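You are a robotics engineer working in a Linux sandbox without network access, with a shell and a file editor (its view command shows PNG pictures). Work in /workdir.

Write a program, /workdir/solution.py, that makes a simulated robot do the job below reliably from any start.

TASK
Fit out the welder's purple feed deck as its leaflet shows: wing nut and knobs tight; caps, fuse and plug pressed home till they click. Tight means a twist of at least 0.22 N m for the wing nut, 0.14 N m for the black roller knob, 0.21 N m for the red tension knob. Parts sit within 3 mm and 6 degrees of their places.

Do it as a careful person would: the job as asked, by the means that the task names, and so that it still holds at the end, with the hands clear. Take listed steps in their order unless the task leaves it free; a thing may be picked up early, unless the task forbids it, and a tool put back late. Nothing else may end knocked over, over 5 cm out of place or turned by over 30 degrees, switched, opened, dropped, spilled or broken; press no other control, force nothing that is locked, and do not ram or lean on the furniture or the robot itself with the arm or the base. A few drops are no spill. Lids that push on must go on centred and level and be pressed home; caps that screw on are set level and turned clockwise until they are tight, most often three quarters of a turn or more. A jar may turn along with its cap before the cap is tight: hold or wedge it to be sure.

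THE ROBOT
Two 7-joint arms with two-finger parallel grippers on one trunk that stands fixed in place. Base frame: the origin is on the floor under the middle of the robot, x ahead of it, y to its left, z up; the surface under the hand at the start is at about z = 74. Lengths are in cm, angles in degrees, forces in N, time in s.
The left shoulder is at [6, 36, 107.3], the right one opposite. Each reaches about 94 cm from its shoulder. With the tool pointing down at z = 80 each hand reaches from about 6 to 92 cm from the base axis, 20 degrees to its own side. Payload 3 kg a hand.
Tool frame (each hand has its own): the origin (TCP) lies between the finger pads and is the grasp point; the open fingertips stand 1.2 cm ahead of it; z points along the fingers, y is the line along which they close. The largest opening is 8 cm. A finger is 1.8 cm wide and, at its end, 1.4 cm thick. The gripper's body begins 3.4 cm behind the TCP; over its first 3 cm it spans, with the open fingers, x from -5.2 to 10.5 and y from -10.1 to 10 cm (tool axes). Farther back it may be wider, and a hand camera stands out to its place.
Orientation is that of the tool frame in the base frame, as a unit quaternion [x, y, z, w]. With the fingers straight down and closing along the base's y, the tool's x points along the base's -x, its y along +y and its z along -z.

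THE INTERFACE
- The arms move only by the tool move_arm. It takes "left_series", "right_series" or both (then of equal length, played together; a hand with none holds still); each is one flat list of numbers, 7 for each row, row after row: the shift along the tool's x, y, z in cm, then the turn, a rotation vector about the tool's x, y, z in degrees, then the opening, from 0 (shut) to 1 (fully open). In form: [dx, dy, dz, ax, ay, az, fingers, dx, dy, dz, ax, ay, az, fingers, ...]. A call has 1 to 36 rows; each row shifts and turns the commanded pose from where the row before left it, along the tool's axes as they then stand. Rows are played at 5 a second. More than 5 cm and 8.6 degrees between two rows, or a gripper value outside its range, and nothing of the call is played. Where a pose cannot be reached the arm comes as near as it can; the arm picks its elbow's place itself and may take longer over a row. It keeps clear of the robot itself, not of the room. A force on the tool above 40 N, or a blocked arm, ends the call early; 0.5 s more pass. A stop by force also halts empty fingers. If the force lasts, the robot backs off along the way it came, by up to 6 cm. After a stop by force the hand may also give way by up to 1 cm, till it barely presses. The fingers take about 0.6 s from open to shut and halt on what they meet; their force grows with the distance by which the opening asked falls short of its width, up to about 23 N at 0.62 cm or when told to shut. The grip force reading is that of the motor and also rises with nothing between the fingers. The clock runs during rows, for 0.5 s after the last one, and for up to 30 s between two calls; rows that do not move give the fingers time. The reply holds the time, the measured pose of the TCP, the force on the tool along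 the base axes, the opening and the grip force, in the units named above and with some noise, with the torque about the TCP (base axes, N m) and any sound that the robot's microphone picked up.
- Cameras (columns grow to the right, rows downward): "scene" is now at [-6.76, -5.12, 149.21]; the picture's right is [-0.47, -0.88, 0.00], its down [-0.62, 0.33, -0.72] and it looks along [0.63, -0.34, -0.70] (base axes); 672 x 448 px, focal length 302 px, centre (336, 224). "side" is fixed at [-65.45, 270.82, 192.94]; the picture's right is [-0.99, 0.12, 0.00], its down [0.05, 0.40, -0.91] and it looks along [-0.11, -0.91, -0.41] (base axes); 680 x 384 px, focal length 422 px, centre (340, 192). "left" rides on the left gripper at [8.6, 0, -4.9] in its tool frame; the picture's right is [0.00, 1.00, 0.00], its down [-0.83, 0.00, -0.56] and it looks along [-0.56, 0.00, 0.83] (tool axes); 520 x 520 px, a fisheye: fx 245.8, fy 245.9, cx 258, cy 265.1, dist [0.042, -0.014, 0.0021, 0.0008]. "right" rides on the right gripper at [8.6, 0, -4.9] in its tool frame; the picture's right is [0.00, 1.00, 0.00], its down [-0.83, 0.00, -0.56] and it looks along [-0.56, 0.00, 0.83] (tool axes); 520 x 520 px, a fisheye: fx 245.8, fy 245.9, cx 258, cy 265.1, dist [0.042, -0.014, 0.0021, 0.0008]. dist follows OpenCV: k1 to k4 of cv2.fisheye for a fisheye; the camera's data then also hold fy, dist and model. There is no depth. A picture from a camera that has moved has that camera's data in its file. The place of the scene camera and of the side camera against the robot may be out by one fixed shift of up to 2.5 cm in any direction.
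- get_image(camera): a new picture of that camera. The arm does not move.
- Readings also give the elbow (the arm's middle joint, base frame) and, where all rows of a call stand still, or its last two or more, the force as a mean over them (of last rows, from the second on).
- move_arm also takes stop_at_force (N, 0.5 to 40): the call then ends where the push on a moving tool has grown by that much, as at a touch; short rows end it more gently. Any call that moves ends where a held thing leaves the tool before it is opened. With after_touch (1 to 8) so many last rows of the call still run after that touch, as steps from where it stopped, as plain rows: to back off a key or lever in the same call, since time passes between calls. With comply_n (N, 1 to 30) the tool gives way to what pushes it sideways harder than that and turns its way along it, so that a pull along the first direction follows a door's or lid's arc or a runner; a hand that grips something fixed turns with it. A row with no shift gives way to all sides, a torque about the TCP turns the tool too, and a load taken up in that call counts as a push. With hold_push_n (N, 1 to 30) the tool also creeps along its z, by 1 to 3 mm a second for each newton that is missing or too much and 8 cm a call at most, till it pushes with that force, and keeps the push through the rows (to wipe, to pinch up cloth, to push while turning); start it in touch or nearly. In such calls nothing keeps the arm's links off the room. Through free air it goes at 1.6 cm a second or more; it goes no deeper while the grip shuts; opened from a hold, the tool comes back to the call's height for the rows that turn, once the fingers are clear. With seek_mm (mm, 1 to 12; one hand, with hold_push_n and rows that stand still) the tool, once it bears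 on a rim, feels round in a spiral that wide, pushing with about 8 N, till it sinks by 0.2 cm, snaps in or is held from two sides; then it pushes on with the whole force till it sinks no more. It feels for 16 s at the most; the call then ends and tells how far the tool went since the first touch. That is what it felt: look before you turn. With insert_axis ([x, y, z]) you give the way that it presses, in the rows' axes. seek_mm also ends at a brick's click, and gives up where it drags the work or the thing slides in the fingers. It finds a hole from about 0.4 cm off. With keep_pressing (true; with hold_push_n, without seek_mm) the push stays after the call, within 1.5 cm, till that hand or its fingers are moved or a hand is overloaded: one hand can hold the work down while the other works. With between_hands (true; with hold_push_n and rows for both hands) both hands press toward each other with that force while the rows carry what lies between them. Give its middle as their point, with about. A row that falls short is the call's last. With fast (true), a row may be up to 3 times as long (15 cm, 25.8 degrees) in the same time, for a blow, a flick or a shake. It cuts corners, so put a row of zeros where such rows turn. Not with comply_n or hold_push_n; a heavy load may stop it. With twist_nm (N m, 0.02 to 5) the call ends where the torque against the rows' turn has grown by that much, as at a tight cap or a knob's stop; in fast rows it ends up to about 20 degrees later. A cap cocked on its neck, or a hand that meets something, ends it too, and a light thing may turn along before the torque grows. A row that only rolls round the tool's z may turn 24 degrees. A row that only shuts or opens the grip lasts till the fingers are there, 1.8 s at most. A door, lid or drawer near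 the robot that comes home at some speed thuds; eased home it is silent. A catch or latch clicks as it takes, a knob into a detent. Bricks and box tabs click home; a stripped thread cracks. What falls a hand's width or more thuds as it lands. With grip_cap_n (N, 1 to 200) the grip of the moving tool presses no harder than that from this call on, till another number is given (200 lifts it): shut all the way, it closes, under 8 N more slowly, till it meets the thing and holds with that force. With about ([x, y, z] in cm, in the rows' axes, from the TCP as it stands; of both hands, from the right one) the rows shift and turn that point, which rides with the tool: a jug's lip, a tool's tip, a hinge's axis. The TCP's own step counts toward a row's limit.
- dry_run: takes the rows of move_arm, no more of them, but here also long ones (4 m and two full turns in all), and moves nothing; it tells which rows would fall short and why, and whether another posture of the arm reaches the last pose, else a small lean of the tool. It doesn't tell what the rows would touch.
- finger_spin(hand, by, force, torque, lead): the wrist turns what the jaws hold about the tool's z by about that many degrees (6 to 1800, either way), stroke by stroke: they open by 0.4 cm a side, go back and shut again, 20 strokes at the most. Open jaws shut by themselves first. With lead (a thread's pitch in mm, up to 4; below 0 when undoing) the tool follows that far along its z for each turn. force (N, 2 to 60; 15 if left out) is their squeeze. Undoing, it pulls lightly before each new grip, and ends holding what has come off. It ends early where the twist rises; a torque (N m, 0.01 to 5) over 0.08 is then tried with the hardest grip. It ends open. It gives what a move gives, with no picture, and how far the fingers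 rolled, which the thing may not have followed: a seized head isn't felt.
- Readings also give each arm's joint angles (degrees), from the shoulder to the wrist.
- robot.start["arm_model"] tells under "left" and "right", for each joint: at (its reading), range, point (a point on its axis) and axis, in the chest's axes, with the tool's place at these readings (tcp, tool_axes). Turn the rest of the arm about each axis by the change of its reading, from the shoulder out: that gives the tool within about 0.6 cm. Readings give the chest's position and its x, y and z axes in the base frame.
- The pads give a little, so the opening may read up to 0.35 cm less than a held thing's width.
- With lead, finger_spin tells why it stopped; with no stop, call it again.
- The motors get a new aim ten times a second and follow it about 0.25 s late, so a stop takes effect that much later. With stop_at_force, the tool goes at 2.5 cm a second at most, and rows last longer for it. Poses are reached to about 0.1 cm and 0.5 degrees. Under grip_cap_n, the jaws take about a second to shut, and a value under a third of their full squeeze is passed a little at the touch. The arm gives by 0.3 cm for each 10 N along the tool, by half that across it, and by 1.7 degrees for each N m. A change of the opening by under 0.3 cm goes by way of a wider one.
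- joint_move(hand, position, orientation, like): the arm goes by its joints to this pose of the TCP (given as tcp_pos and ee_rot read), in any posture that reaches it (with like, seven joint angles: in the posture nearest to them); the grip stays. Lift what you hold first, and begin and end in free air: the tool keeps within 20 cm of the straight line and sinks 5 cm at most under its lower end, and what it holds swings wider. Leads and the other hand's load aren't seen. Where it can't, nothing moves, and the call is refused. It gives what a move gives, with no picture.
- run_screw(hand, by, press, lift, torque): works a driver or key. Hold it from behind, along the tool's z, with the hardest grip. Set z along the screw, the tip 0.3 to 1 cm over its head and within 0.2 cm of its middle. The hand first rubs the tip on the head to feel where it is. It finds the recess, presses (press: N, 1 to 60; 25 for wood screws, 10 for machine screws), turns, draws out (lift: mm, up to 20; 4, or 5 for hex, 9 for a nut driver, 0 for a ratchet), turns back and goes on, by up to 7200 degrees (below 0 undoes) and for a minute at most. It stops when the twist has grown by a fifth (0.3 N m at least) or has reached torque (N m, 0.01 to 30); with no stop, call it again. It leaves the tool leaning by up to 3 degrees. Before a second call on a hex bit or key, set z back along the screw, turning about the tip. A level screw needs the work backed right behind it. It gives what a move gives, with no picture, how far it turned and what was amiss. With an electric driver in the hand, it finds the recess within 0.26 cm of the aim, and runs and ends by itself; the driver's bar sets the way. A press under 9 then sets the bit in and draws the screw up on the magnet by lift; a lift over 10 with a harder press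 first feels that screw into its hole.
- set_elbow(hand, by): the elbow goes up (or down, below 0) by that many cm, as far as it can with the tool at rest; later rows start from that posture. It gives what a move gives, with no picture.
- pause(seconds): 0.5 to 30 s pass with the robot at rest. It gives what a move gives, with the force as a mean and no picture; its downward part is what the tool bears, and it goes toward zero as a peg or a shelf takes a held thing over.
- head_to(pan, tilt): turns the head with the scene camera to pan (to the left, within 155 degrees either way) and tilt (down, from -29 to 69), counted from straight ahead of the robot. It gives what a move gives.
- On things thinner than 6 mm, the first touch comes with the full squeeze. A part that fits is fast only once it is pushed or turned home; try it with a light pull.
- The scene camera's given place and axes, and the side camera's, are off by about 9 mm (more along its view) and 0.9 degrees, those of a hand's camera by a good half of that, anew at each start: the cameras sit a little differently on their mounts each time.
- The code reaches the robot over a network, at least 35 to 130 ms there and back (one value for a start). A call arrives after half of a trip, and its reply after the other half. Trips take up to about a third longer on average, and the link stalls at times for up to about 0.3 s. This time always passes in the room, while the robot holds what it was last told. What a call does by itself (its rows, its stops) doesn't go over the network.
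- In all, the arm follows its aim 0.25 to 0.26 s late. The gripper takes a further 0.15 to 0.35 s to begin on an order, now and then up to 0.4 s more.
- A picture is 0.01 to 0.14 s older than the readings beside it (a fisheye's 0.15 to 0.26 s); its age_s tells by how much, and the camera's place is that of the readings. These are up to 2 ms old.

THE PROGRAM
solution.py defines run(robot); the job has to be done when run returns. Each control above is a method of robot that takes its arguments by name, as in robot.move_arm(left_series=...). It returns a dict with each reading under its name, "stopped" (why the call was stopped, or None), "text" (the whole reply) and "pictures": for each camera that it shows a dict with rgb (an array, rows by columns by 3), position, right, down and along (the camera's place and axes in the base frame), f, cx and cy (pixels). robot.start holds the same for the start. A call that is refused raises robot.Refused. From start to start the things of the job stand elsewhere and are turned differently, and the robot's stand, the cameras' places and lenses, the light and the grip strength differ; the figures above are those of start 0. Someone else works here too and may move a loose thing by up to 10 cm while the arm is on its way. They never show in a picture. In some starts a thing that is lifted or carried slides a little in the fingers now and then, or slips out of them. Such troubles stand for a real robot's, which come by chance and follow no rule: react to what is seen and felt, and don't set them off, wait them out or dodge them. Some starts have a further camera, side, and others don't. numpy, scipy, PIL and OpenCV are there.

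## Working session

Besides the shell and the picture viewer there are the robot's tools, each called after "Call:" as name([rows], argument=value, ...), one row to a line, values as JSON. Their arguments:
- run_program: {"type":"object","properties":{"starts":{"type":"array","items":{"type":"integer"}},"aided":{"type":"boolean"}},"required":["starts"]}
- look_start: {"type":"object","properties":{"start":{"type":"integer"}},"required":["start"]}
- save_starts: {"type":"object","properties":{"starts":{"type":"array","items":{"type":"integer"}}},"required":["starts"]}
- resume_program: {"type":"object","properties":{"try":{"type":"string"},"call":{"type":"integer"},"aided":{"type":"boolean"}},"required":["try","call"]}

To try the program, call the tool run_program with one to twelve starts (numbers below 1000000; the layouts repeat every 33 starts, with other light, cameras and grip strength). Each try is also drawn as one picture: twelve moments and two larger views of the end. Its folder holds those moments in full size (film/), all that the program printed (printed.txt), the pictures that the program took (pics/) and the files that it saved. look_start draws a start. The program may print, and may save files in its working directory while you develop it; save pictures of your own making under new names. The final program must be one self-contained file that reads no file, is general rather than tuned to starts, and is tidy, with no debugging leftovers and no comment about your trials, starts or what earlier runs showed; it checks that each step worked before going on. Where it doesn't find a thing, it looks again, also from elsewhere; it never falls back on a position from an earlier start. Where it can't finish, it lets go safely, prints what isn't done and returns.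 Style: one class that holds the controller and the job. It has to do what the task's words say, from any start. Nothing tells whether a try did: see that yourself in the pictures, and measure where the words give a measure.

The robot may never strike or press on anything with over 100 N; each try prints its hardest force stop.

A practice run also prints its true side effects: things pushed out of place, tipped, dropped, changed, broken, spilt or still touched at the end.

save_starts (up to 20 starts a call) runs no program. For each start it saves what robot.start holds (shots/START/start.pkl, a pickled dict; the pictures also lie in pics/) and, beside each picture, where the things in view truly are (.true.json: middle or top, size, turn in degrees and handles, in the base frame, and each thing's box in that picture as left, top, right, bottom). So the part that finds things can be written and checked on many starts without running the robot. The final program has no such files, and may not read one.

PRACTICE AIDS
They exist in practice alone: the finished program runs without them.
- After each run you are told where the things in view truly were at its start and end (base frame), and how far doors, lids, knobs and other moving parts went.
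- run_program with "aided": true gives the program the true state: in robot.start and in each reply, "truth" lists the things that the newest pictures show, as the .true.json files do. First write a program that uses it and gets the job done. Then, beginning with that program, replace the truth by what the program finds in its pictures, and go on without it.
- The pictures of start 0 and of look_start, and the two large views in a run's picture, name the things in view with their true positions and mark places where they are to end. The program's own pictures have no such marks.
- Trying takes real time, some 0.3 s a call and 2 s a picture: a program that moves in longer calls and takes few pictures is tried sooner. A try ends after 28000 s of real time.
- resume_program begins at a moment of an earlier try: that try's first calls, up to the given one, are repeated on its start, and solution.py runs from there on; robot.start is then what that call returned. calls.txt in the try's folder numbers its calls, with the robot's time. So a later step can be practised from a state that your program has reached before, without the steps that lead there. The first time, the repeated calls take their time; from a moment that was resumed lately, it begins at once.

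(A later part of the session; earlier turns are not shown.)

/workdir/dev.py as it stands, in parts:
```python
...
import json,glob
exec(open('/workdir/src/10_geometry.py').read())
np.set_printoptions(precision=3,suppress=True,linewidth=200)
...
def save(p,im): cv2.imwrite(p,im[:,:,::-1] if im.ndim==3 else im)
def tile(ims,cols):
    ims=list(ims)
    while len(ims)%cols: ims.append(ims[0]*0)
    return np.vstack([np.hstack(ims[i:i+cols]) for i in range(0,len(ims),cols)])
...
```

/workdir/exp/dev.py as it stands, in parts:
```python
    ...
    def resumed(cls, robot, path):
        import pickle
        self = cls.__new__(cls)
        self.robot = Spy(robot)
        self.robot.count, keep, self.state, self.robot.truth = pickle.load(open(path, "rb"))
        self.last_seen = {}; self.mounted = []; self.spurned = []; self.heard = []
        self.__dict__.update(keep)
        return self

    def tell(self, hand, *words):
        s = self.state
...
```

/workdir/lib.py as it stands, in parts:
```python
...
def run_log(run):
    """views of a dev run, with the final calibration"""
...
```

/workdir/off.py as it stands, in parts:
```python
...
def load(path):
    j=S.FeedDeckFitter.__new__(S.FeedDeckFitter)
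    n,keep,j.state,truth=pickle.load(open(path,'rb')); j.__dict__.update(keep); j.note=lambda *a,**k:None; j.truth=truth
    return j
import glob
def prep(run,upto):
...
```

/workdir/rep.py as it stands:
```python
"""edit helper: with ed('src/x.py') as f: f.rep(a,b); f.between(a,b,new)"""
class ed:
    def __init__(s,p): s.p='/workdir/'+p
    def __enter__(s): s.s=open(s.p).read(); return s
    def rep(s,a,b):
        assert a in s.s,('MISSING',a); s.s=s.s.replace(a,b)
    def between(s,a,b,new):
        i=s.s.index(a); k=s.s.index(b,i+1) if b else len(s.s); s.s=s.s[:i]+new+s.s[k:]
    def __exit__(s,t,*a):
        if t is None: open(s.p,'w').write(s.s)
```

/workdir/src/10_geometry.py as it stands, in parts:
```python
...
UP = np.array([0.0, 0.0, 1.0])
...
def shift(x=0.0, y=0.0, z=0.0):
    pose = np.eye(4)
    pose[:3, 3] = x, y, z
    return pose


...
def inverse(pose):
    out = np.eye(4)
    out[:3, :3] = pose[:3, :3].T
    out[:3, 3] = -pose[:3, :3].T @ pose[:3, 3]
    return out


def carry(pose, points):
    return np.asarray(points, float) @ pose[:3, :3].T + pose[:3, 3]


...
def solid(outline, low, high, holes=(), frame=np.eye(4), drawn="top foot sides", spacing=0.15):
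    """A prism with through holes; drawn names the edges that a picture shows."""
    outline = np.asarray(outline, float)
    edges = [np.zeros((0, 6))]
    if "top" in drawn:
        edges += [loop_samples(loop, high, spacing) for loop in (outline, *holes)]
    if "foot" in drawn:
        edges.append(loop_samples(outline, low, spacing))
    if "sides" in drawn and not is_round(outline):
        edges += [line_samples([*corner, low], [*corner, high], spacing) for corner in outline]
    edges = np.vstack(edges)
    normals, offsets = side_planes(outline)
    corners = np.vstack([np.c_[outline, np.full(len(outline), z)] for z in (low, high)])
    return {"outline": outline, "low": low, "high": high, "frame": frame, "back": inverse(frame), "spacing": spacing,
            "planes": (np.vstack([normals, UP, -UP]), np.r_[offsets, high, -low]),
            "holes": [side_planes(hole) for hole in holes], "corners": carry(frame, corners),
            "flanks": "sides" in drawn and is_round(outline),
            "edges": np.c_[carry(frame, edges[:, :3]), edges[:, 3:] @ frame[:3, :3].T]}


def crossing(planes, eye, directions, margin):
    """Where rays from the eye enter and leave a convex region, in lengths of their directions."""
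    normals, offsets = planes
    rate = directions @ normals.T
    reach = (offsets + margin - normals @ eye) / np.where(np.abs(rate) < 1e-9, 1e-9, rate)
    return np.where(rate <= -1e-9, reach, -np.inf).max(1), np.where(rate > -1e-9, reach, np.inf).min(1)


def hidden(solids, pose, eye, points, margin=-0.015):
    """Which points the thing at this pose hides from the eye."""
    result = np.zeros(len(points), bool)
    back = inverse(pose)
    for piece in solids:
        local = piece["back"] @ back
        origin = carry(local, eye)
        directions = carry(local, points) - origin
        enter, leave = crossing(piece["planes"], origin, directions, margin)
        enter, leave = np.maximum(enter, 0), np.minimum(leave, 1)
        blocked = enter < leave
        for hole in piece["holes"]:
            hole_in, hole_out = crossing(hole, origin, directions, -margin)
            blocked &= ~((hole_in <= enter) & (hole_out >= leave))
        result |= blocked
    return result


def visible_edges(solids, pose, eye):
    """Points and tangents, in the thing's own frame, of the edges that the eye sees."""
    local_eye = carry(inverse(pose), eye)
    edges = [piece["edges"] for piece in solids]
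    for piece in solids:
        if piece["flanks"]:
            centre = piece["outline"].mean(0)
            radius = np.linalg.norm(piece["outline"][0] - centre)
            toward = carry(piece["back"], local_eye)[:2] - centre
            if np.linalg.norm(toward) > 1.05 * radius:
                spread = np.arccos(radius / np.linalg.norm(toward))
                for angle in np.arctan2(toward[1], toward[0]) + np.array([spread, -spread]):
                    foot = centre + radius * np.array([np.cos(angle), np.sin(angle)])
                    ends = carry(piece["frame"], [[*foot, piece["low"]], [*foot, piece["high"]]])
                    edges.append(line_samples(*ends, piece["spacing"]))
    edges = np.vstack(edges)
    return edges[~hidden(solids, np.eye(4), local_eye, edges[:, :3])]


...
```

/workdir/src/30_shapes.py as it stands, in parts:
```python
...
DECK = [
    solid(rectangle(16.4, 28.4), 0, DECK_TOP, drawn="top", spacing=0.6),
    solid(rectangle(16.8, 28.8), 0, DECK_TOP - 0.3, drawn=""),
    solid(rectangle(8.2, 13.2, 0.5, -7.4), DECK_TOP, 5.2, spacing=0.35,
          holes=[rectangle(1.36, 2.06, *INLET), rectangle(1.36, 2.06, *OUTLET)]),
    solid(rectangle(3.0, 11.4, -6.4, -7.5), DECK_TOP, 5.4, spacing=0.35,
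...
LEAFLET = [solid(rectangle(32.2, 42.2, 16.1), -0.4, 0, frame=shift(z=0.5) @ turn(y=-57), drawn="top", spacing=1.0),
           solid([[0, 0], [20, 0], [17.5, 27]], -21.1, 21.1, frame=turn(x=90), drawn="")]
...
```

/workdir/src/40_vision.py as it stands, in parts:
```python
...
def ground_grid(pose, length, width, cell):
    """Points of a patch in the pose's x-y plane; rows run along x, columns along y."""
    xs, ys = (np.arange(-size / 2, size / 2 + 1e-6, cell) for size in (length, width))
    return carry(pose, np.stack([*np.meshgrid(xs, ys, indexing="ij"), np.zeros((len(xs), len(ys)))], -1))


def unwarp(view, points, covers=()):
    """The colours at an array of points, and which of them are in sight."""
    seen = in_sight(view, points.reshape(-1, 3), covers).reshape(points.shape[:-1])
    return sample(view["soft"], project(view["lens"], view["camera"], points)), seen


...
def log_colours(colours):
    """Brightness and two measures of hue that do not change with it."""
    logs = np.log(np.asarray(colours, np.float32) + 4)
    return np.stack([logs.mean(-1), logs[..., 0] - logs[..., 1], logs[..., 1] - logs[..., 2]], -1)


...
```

View /workdir/v/a.png

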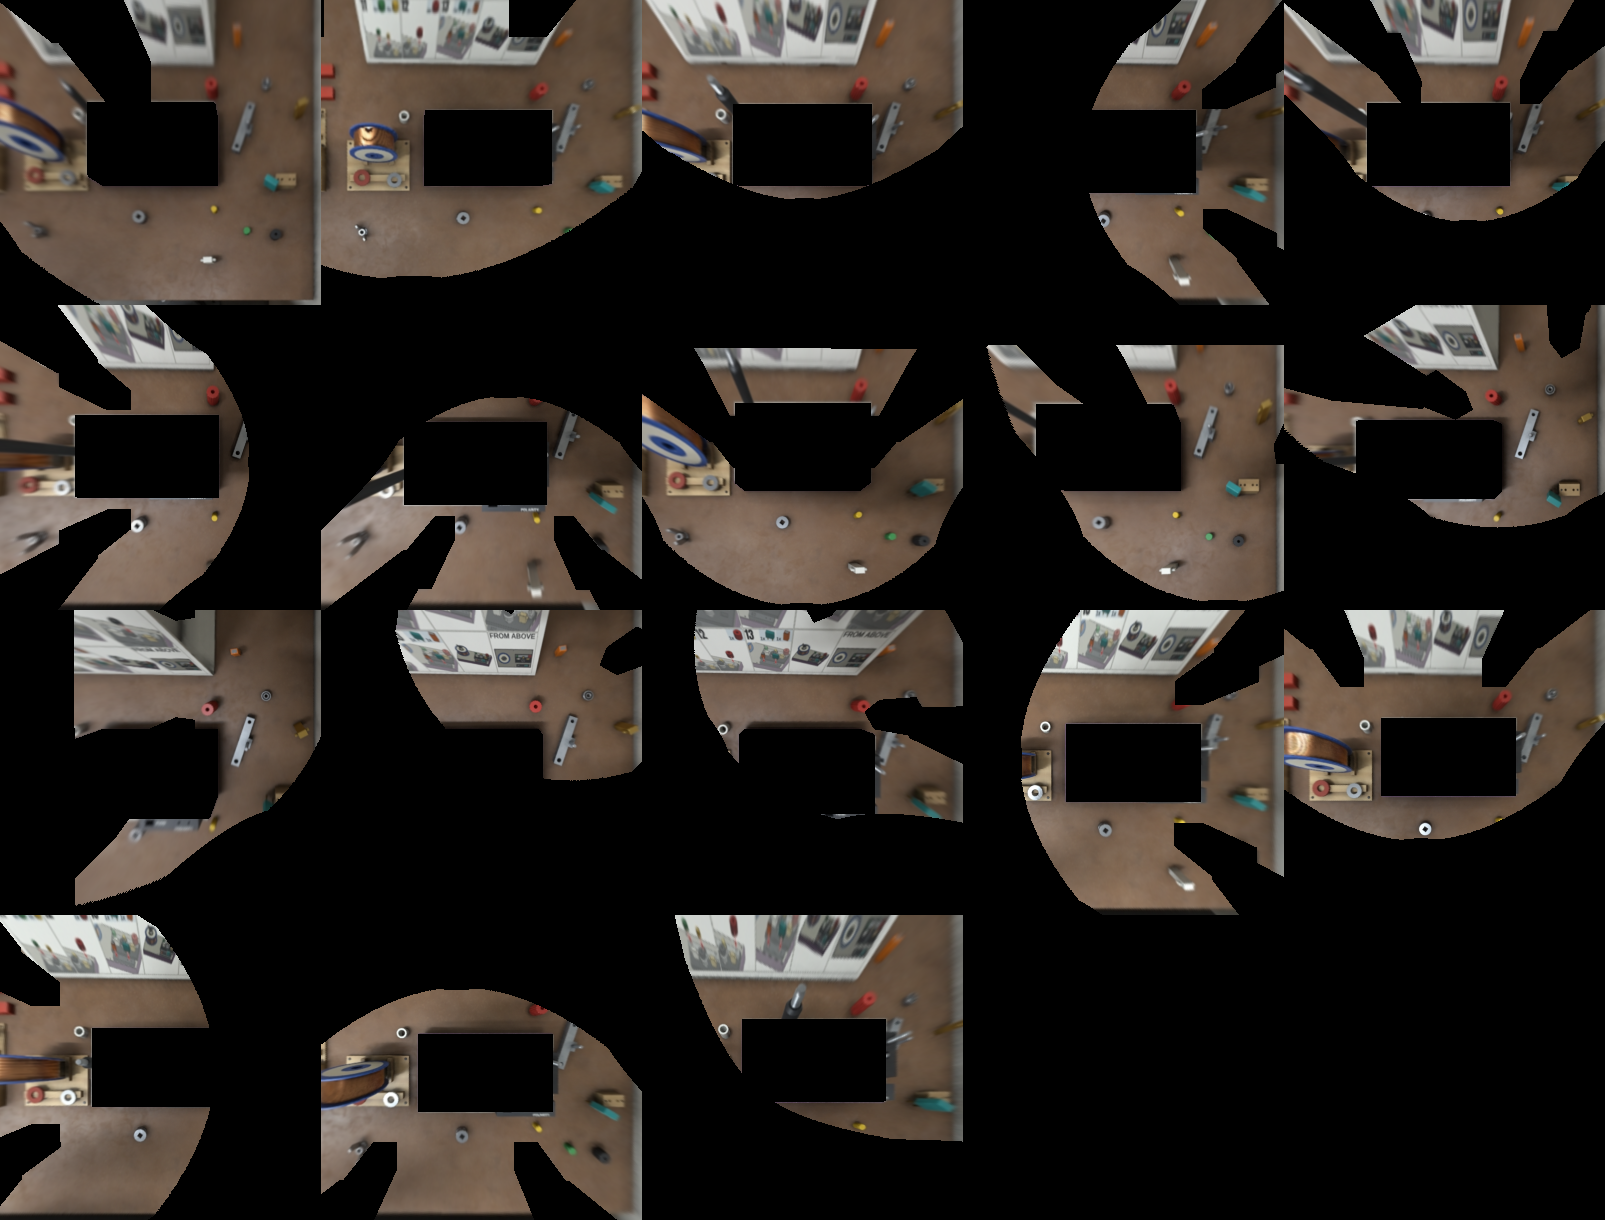

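```bash
cd /workdir && cat > /tmp/e.py <<'E'
from rep import ed
with ed('src/10_geometry.py') as f:
    f.between('def hidden(','def visible_edges','''def hidden(solids, pose, eye, points, margin=-0.015):
    """Which points the thing at this pose hides from the eye."""
    result = np.zeros(len(points), bool)
    back = inverse(pose)
    eye, directions = carry(back, eye), (points - eye) @ pose[:3, :3]
    squares = np.einsum("ij,ij->i", directions, directions)
    for piece in solids:
        toward = piece["middle"] - eye
        outside = toward @ toward - piece["size"] ** 2
        near = np.flatnonzero(directions @ toward > np.sqrt(outside * squares) if outside > 0 else ~result)
        if len(near):
            origin, local = carry(piece["back"], eye), directions[near] @ piece["frame"][:3, :3]
            enter, leave = crossing(piece["planes"], origin, local, margin)
            enter, leave = np.maximum(enter, 0), np.minimum(leave, 1)
            blocked = enter < leave
            for hole in piece["holes"]:
                hole_in, hole_out = crossing(hole, origin, local, -margin)
                blocked &= ~((hole_in <= enter) & (hole_out >= leave))
            result[near] |= blocked
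    return result


''')
    f.rep('''            "flanks":''','''            "middle": carry(frame, corners.mean(0)), "size": np.linalg.norm(corners - corners.mean(0), axis=1).max() + 0.2,
            "flanks":''')
with ed('exp/dev.py') as f:
    f.rep('''        self.__dict__.update(keep)
''','''        self.__dict__.update(keep)
        for t in self.things.values():
            for p in t["solids"]: p["middle"] = p["corners"].mean(0); p["size"] = np.linalg.norm(p["corners"] - p["middle"], axis=1).max() + .2
''')
with ed('off.py') as f:
    f.rep('''    return j
import glob''','''    for t in j.things.values():
        for p in t["solids"]: p["middle"] = p["corners"].mean(0); p["size"] = np.linalg.norm(p["corners"] - p["middle"], axis=1).max() + .2
    return j
import glob''')
E
python3 /tmp/e.py; cat > src/45_finding.py <<'E'


# ---- Finding things: by the spots where every picture differs from the plain surface that should be there. ----

CELL = 0.25


def make_chart(centre, length, width, floors):
    """A grid of points on the table and on the floors (solid, pose) that stand on it, with a number for each surface."""
    points = ground_grid(centre, length, width, CELL)
    surfaces = np.zeros(points.shape[:2], int)
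    for number, (piece, pose) in enumerate(floors, 1):
        normals, offsets = piece["planes"]
        on = (carry(inverse(pose), points) @ normals[:-2].T < offsets[:-2]).all(-1)
        points[on, 2], surfaces[on] = pose[2, 3] + piece["high"], number
    return {"points": points + 0.04 * UP, "surfaces": surfaces, "centre": centre}


def oddness(view, chart, covers):
    """How unlike its surroundings the picture is at each point of the chart, from 0 to 1; NaN out of sight."""
    colours, seen = unwarp(view, chart["points"], covers)
    toward = view["camera"][:3, 3] - chart["points"]
    seen &= toward[..., 2] > 0.4 * np.linalg.norm(toward, axis=-1)
    logs, rest = log_colours(colours), np.zeros(colours.shape, np.float32)
    for surface in np.unique(chart["surfaces"][seen]):
        on = seen & (chart["surfaces"] == surface)
        rest[on] = logs[on] - np.median(logs[on], 0)
    rest -= (cv2.medianBlur(np.clip(128 + 100 * rest, 0, 255).astype(np.uint8), 41) - np.float32(128)) / 100
    light = np.maximum(rest[..., 0] / 0.5, -rest[..., 0] / 1.3)
    odd = np.sqrt(light ** 2 + (rest[..., 1] ** 2 + rest[..., 2] ** 2) / 0.22 ** 2)
    return np.where(seen, np.clip(1.6 * odd - 0.6, 0, 1), np.nan).astype(np.float32)
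E
cat > t31.py <<'E'
from lib import *
import warnings; warnings.simplefilter('ignore')
ims=[]
for run in sys.argv[1:]:
    V,L=run_log(run); V=[v for v in V if v['held'] is None and 'spool' not in v['things']]; T=time.time()
    deck=V[-1]['things']['deck']; leaf=[(LEAFLET,p) for n,p in L['things'].items() if 'leaflet' in n]
    ch=make_chart(deck@shift(2,5),80,94,[(DECK[k],deck) for k in (0,2,3)])
    O=np.array([oddness(v,ch,[(DECK,deck)]+leaf) for v in V]); print(len(V),time.time()-T)
    S=np.sort(O,0); n=(~np.isnan(O)).sum(0)
    ims+=[np.dstack([np.nan_to_num(S[0]),np.nan_to_num(np.nanmean(O,0)**2),(n<2)*.5])[::-1,::-1]*255]
save('v/a.png',cv2.resize(tile(ims,3),None,fx=1.3,fy=1.3))
E
python3 t31.py 027_start5 027_start14 027_start15 027_start16 027_start17 027_start19
```

```text
21 3.4080936908721924
21 4.245954751968384Traceback (most recent call last):
  File "/workdir/t31.py", line 5, in <module>
    V,L=run_log(run); V=[v for v in V if v['held'] is None and 'spool' not in v['things']]; T=time.time()
        ~~~~~~~^^^^^
  File "/workdir/lib.py", line 44, in run_log
    f=next(f for f in files[s['hand']] if np.linalg.norm(pos[f]-s['nominal'][:3,3])<.02); files[s['hand']]=files[s['hand']][files[s['hand']].index(f)+1:]
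StopIteration
```

View /workdir/v/a.png

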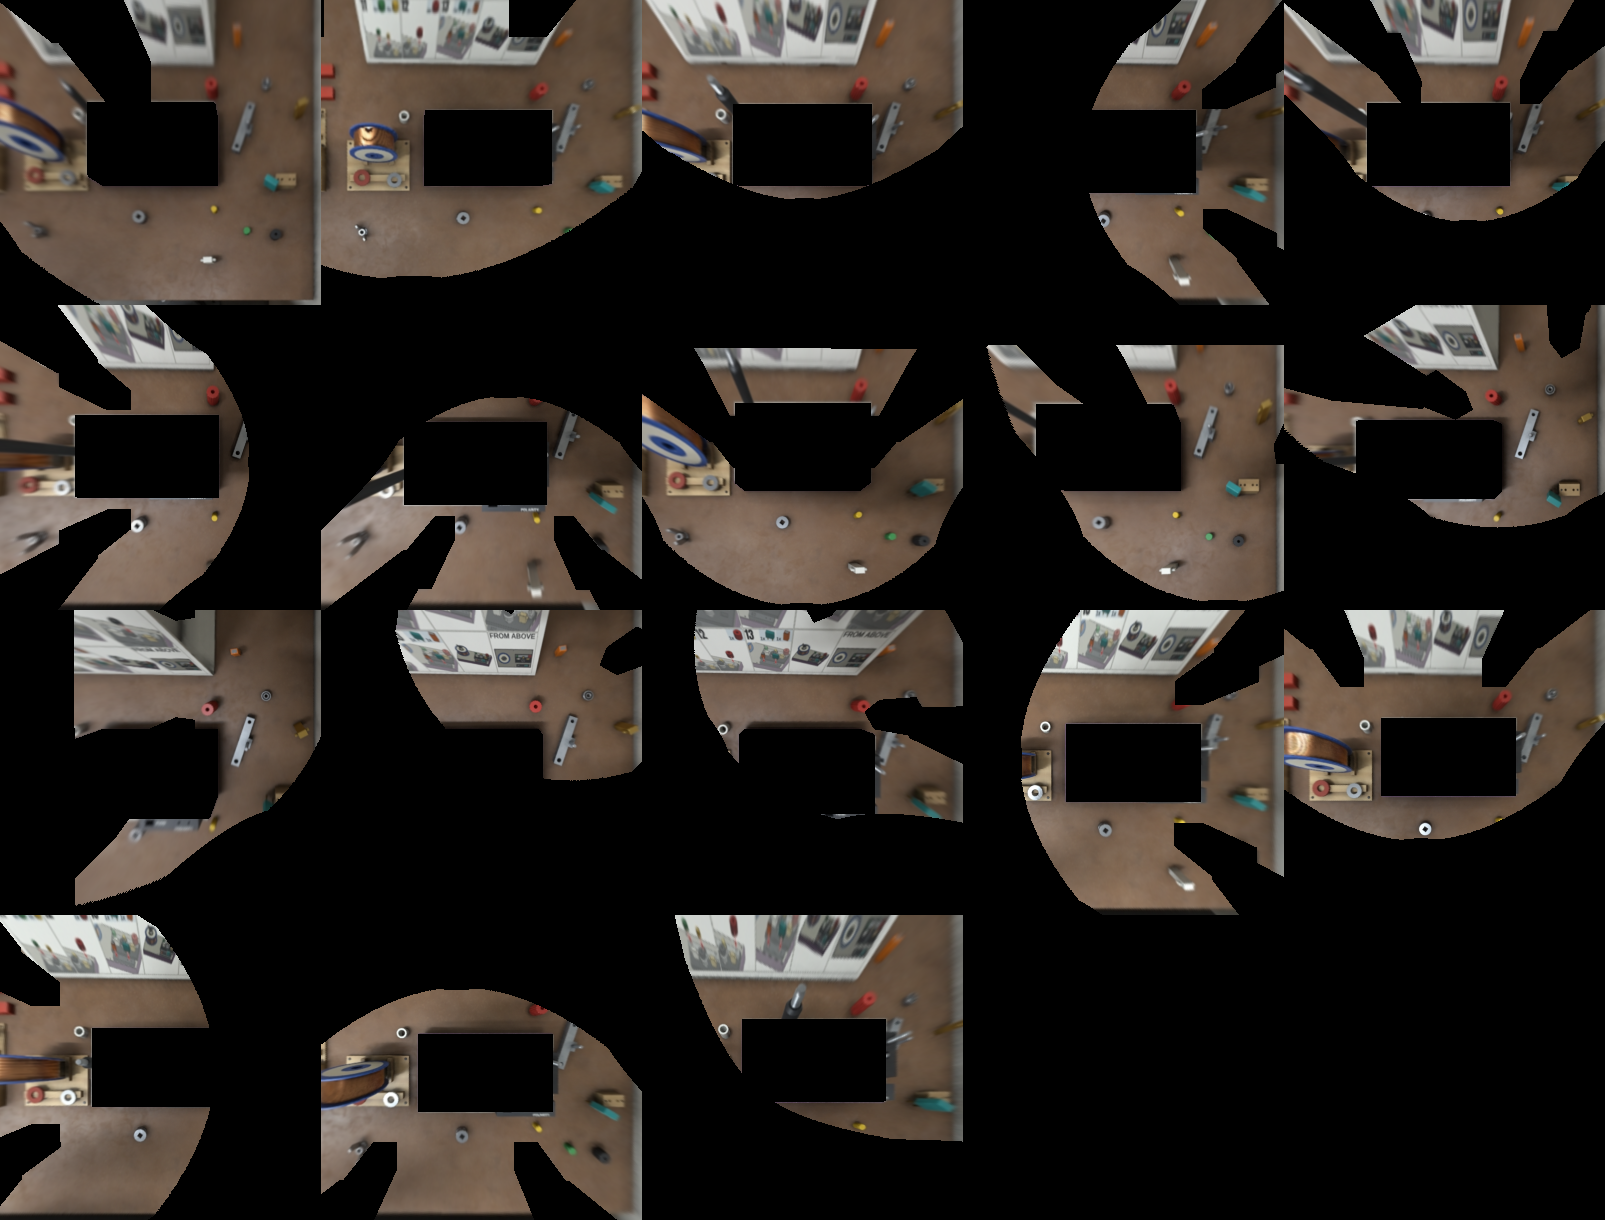

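```bash
cd /workdir && ls && ls src exp && wc -l src/*.py && cat build.sh && cat src/10_geometry.py
```

```text
__pycache__
ba.py
base0.py
build.sh
deck.pkl
dev.py
elbow_all.pkl
exp
exp_head.py
geo.py
kin0.py
lg.sh
lib.py
mont.py
off.py
pics
rep.py
runs
runs_006_start1.npy
shots
show.sh
shp.py
solution.py
src
start0
t1.py
t10.py
t11.py
t12.py
t13.py
t14.py
t15.py
t16.py
t17.py
t18.py
t19.py
t2.py
t20.py
t21.py
t22.py
t23.py
t24.py
t25.py
t26.py
t27.py
t28.py
t29.py
t3.py
t30.py
t31.py
t4.py
t5.py
t6.py
t7.py
t8.py
t9.py
tab.py
v
exp:
aid.py
closeups.py
dev.py
m1.py
m2.py
r0.py
r1.py
r2.py
r3.py
r4.py
r5.py
r6.py
r7.py
survey.py
world.py

src:
10_geometry.py
20_robot.py
30_shapes.py
40_vision.py
45_finding.py
49_class.py
50_motion.py
55_looking.py
60_handling.py
65_fitting.py
70_mounting.py
80_job.py
  227 src/10_geometry.py
  163 src/20_robot.py
  101 src/30_shapes.py
  202 src/40_vision.py
   31 src/45_finding.py
   35 src/49_class.py
  257 src/50_motion.py
  126 src/55_looking.py
  118 src/60_handling.py
  117 src/65_fitting.py
  145 src/70_mounting.py
   60 src/80_job.py
 1582 total
#!/bin/bash
# usage: build.sh [extra files...]
cd /workdir; cat src/[1-8]*.py "$@" > solution.py; python3 -m py_compile solution.py
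import itertools
import re

import cv2
import numpy as np
from scipy import ndimage
from scipy.optimize import linear_sum_assignment
from scipy.spatial.transform import Rotation

# Lengths are in cm, angles in degrees, forces in N. A pose is a 4 x 4 matrix.

UP = np.array([0.0, 0.0, 1.0])


def unit(v):
    v = np.asarray(v, float)
    return v / np.maximum(np.linalg.norm(v, axis=-1, keepdims=True), 1e-12)


def shift(x=0.0, y=0.0, z=0.0):
    pose = np.eye(4)
    pose[:3, 3] = x, y, z
    return pose


def turn(x=0.0, y=0.0, z=0.0):
    """Pose that turns by a rotation vector."""
    pose = np.eye(4)
    pose[:3, :3] = cv2.Rodrigues(np.radians([float(x), float(y), float(z)]))[0]
    return pose


def nudge(six):
    return shift(*six[:3]) @ turn(*six[3:])


def inverse(pose):
    out = np.eye(4)
    out[:3, :3] = pose[:3, :3].T
    out[:3, 3] = -pose[:3, :3].T @ pose[:3, 3]
    return out


def carry(pose, points):
    return np.asarray(points, float) @ pose[:3, :3].T + pose[:3, 3]


def rotation_vector(pose):
    return Rotation.from_matrix(pose[:3, :3]).as_rotvec(degrees=True)


def blend(a, b, share):
    """Pose on the straight way from a to b."""
    pose = a @ turn(*(share * rotation_vector(inverse(a) @ b)))
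    pose[:3, 3] += share * (b[:3, 3] - a[:3, 3])
    return pose


def gap(a, b):
    """Distance and angle between two poses."""
    return np.linalg.norm(a[:3, 3] - b[:3, 3]), np.linalg.norm(rotation_vector(inverse(a) @ b))


def yaw_of(pose):
    return np.degrees(np.arctan2(pose[1, 0], pose[0, 0]))


def tilt_of(pose):
    return np.degrees(np.arccos(np.clip(pose[2, 2], -1, 1)))


def wrap(angle, period=360.0):
    return (angle + period / 2) % period - period / 2


# ---- Fisheye camera. A view holds a picture, its lens and the camera's pose. ----

def lens_factor(lens, theta):
    k, square = lens["dist"], theta * theta
    return 1 + square * (k[0] + square * (k[1] + square * (k[2] + square * k[3])))


def project(lens, camera, points):
    q = carry(inverse(camera), points)
    radius = np.maximum(np.hypot(q[..., 0], q[..., 1]), 1e-9)
    theta = np.arctan2(radius, q[..., 2])
    scale = theta * lens_factor(lens, np.minimum(theta, 1.6)) / radius
    return q[..., :2] * scale[..., None] * lens["focal"] + lens["centre"]


def rays(lens, camera, pixels):
    flat = (np.asarray(pixels, float) - lens["centre"]) / lens["focal"]
    radius = np.maximum(np.linalg.norm(flat, axis=-1), 1e-9)
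    theta = radius
    for _ in range(6):
        theta = radius / lens_factor(lens, theta)
    local = np.concatenate([flat * (np.sin(theta) / radius)[..., None], np.cos(theta)[..., None]], -1)
    return local @ camera[:3, :3].T


def sample(image, pixels):
    """Interpolated values of an image at an array of pixel places."""
    flat = np.asarray(pixels, np.float32).reshape(-1, 2)
    padded = np.zeros((len(flat) // 256 + 1, 256, 2), np.float32)
    padded.reshape(-1, 2)[:len(flat)] = flat
    values = cv2.remap(image, padded, None, cv2.INTER_LINEAR)
    return values.reshape(-1, *image.shape[2:])[:len(flat)].reshape(*np.shape(pixels)[:-1], *image.shape[2:])


# ---- Shapes. A thing is a list of solids: convex outlines drawn up along their own z. ----

def circle(radius, x=0.0, y=0.0):
    angles = np.arange(24) * np.pi / 12
    return np.c_[x + radius * np.cos(angles), y + radius * np.sin(angles)]


def rectangle(length, width, x=0.0, y=0.0):
    return np.array([[1, 1], [-1, 1], [-1, -1], [1, -1]]) * [length / 2, width / 2] + [x, y]


def is_round(outline):
    return len(outline) == 24


def side_planes(outline):
    along = unit(np.roll(outline, -1, 0) - outline)
    normals = np.c_[along[:, 1], -along[:, 0], np.zeros(len(outline))]
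    return normals, (normals[:, :2] * outline).sum(1)


def line_samples(a, b, spacing):
    a, b = np.asarray(a, float), np.asarray(b, float)
    count = max(1, int(np.linalg.norm(b - a) / spacing))
    shares = (np.arange(count)[:, None] + 0.75) / (count + 0.5)
    return np.c_[a + shares * (b - a), np.tile(unit(b - a), (count, 1))]


def loop_samples(outline, z, spacing):
    if is_round(outline):
        centre = outline.mean(0)
        radius = np.linalg.norm(outline[0] - centre)
        angles = np.linspace(0, 2 * np.pi, max(12, int(2 * np.pi * radius / spacing)), endpoint=False)
        cos, sin = np.cos(angles), np.sin(angles)
        return np.c_[centre[0] + radius * cos, centre[1] + radius * sin, 0 * cos + z, -sin, cos, 0 * cos]
    return np.vstack([line_samples([*a, z], [*b, z], spacing) for a, b in zip(outline, np.roll(outline, -1, 0))])


def solid(outline, low, high, holes=(), frame=np.eye(4), drawn="top foot sides", spacing=0.15):
    """A prism with through holes; drawn names the edges that a picture shows."""
    outline = np.asarray(outline, float)
    edges = [np.zeros((0, 6))]
    if "top" in drawn:
        edges += [loop_samples(loop, high, spacing) for loop in (outline, *holes)]
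    if "foot" in drawn:
        edges.append(loop_samples(outline, low, spacing))
    if "sides" in drawn and not is_round(outline):
        edges += [line_samples([*corner, low], [*corner, high], spacing) for corner in outline]
    edges = np.vstack(edges)
    normals, offsets = side_planes(outline)
    corners = np.vstack([np.c_[outline, np.full(len(outline), z)] for z in (low, high)])
    return {"outline": outline, "low": low, "high": high, "frame": frame, "back": inverse(frame), "spacing": spacing,
            "planes": (np.vstack([normals, UP, -UP]), np.r_[offsets, high, -low]),
            "holes": [side_planes(hole) for hole in holes], "corners": carry(frame, corners),
            "middle": carry(frame, corners.mean(0)), "size": np.linalg.norm(corners - corners.mean(0), axis=1).max() + 0.2,
            "flanks": "sides" in drawn and is_round(outline),
            "edges": np.c_[carry(frame, edges[:, :3]), edges[:, 3:] @ frame[:3, :3].T]}


def crossing(planes, eye, directions, margin):
    """Where rays from the eye enter and leave a convex region, in lengths of their directions."""
    normals, offsets = planes
    rate = directions @ normals.T
    reach = (offsets + margin - normals @ eye) / np.where(np.abs(rate) < 1e-9, 1e-9, rate)
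    return np.where(rate <= -1e-9, reach, -np.inf).max(1), np.where(rate > -1e-9, reach, np.inf).min(1)


def hidden(solids, pose, eye, points, margin=-0.015):
    """Which points the thing at this pose hides from the eye."""
    result = np.zeros(len(points), bool)
    back = inverse(pose)
    eye, directions = carry(back, eye), (points - eye) @ pose[:3, :3]
    squares = np.einsum("ij,ij->i", directions, directions)
    for piece in solids:
        toward = piece["middle"] - eye
        outside = toward @ toward - piece["size"] ** 2
        near = np.flatnonzero(directions @ toward > np.sqrt(outside * squares) if outside > 0 else ~result)
        if len(near):
            origin, local = carry(piece["back"], eye), directions[near] @ piece["frame"][:3, :3]
            enter, leave = crossing(piece["planes"], origin, local, margin)
            enter, leave = np.maximum(enter, 0), np.minimum(leave, 1)
            blocked = enter < leave
            for hole in piece["holes"]:
                hole_in, hole_out = crossing(hole, origin, local, -margin)
                blocked &= ~((hole_in <= enter) & (hole_out >= leave))
            result[near] |= blocked
    return result


def visible_edges(solids, pose, eye):
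    """Points and tangents, in the thing's own frame, of the edges that the eye sees."""
    local_eye = carry(inverse(pose), eye)
    edges = [piece["edges"] for piece in solids]
    for piece in solids:
        if piece["flanks"]:
            centre = piece["outline"].mean(0)
            radius = np.linalg.norm(piece["outline"][0] - centre)
            toward = carry(piece["back"], local_eye)[:2] - centre
            if np.linalg.norm(toward) > 1.05 * radius:
                spread = np.arccos(radius / np.linalg.norm(toward))
                for angle in np.arctan2(toward[1], toward[0]) + np.array([spread, -spread]):
                    foot = centre + radius * np.array([np.cos(angle), np.sin(angle)])
                    ends = carry(piece["frame"], [[*foot, piece["low"]], [*foot, piece["high"]]])
                    edges.append(line_samples(*ends, piece["spacing"]))
    edges = np.vstack(edges)
    return edges[~hidden(solids, np.eye(4), local_eye, edges[:, :3])]


def clearance(solids, pose, points):
    """Distance of each point from the thing; negative inside it, a little short near corners."""
    back = inverse(pose)
    nearest = np.full(len(points), np.inf)
    for piece in solids:
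        normals, offsets = piece["planes"]
        out = carry(piece["back"] @ back, points) @ normals.T - offsets
        side, ends = out[:, :-2].max(1), out[:, -2:].max(1)
        nearest = np.minimum(nearest, np.where((side > 0) & (ends > 0), np.hypot(side, ends), np.maximum(side, ends)))
    return nearest
```

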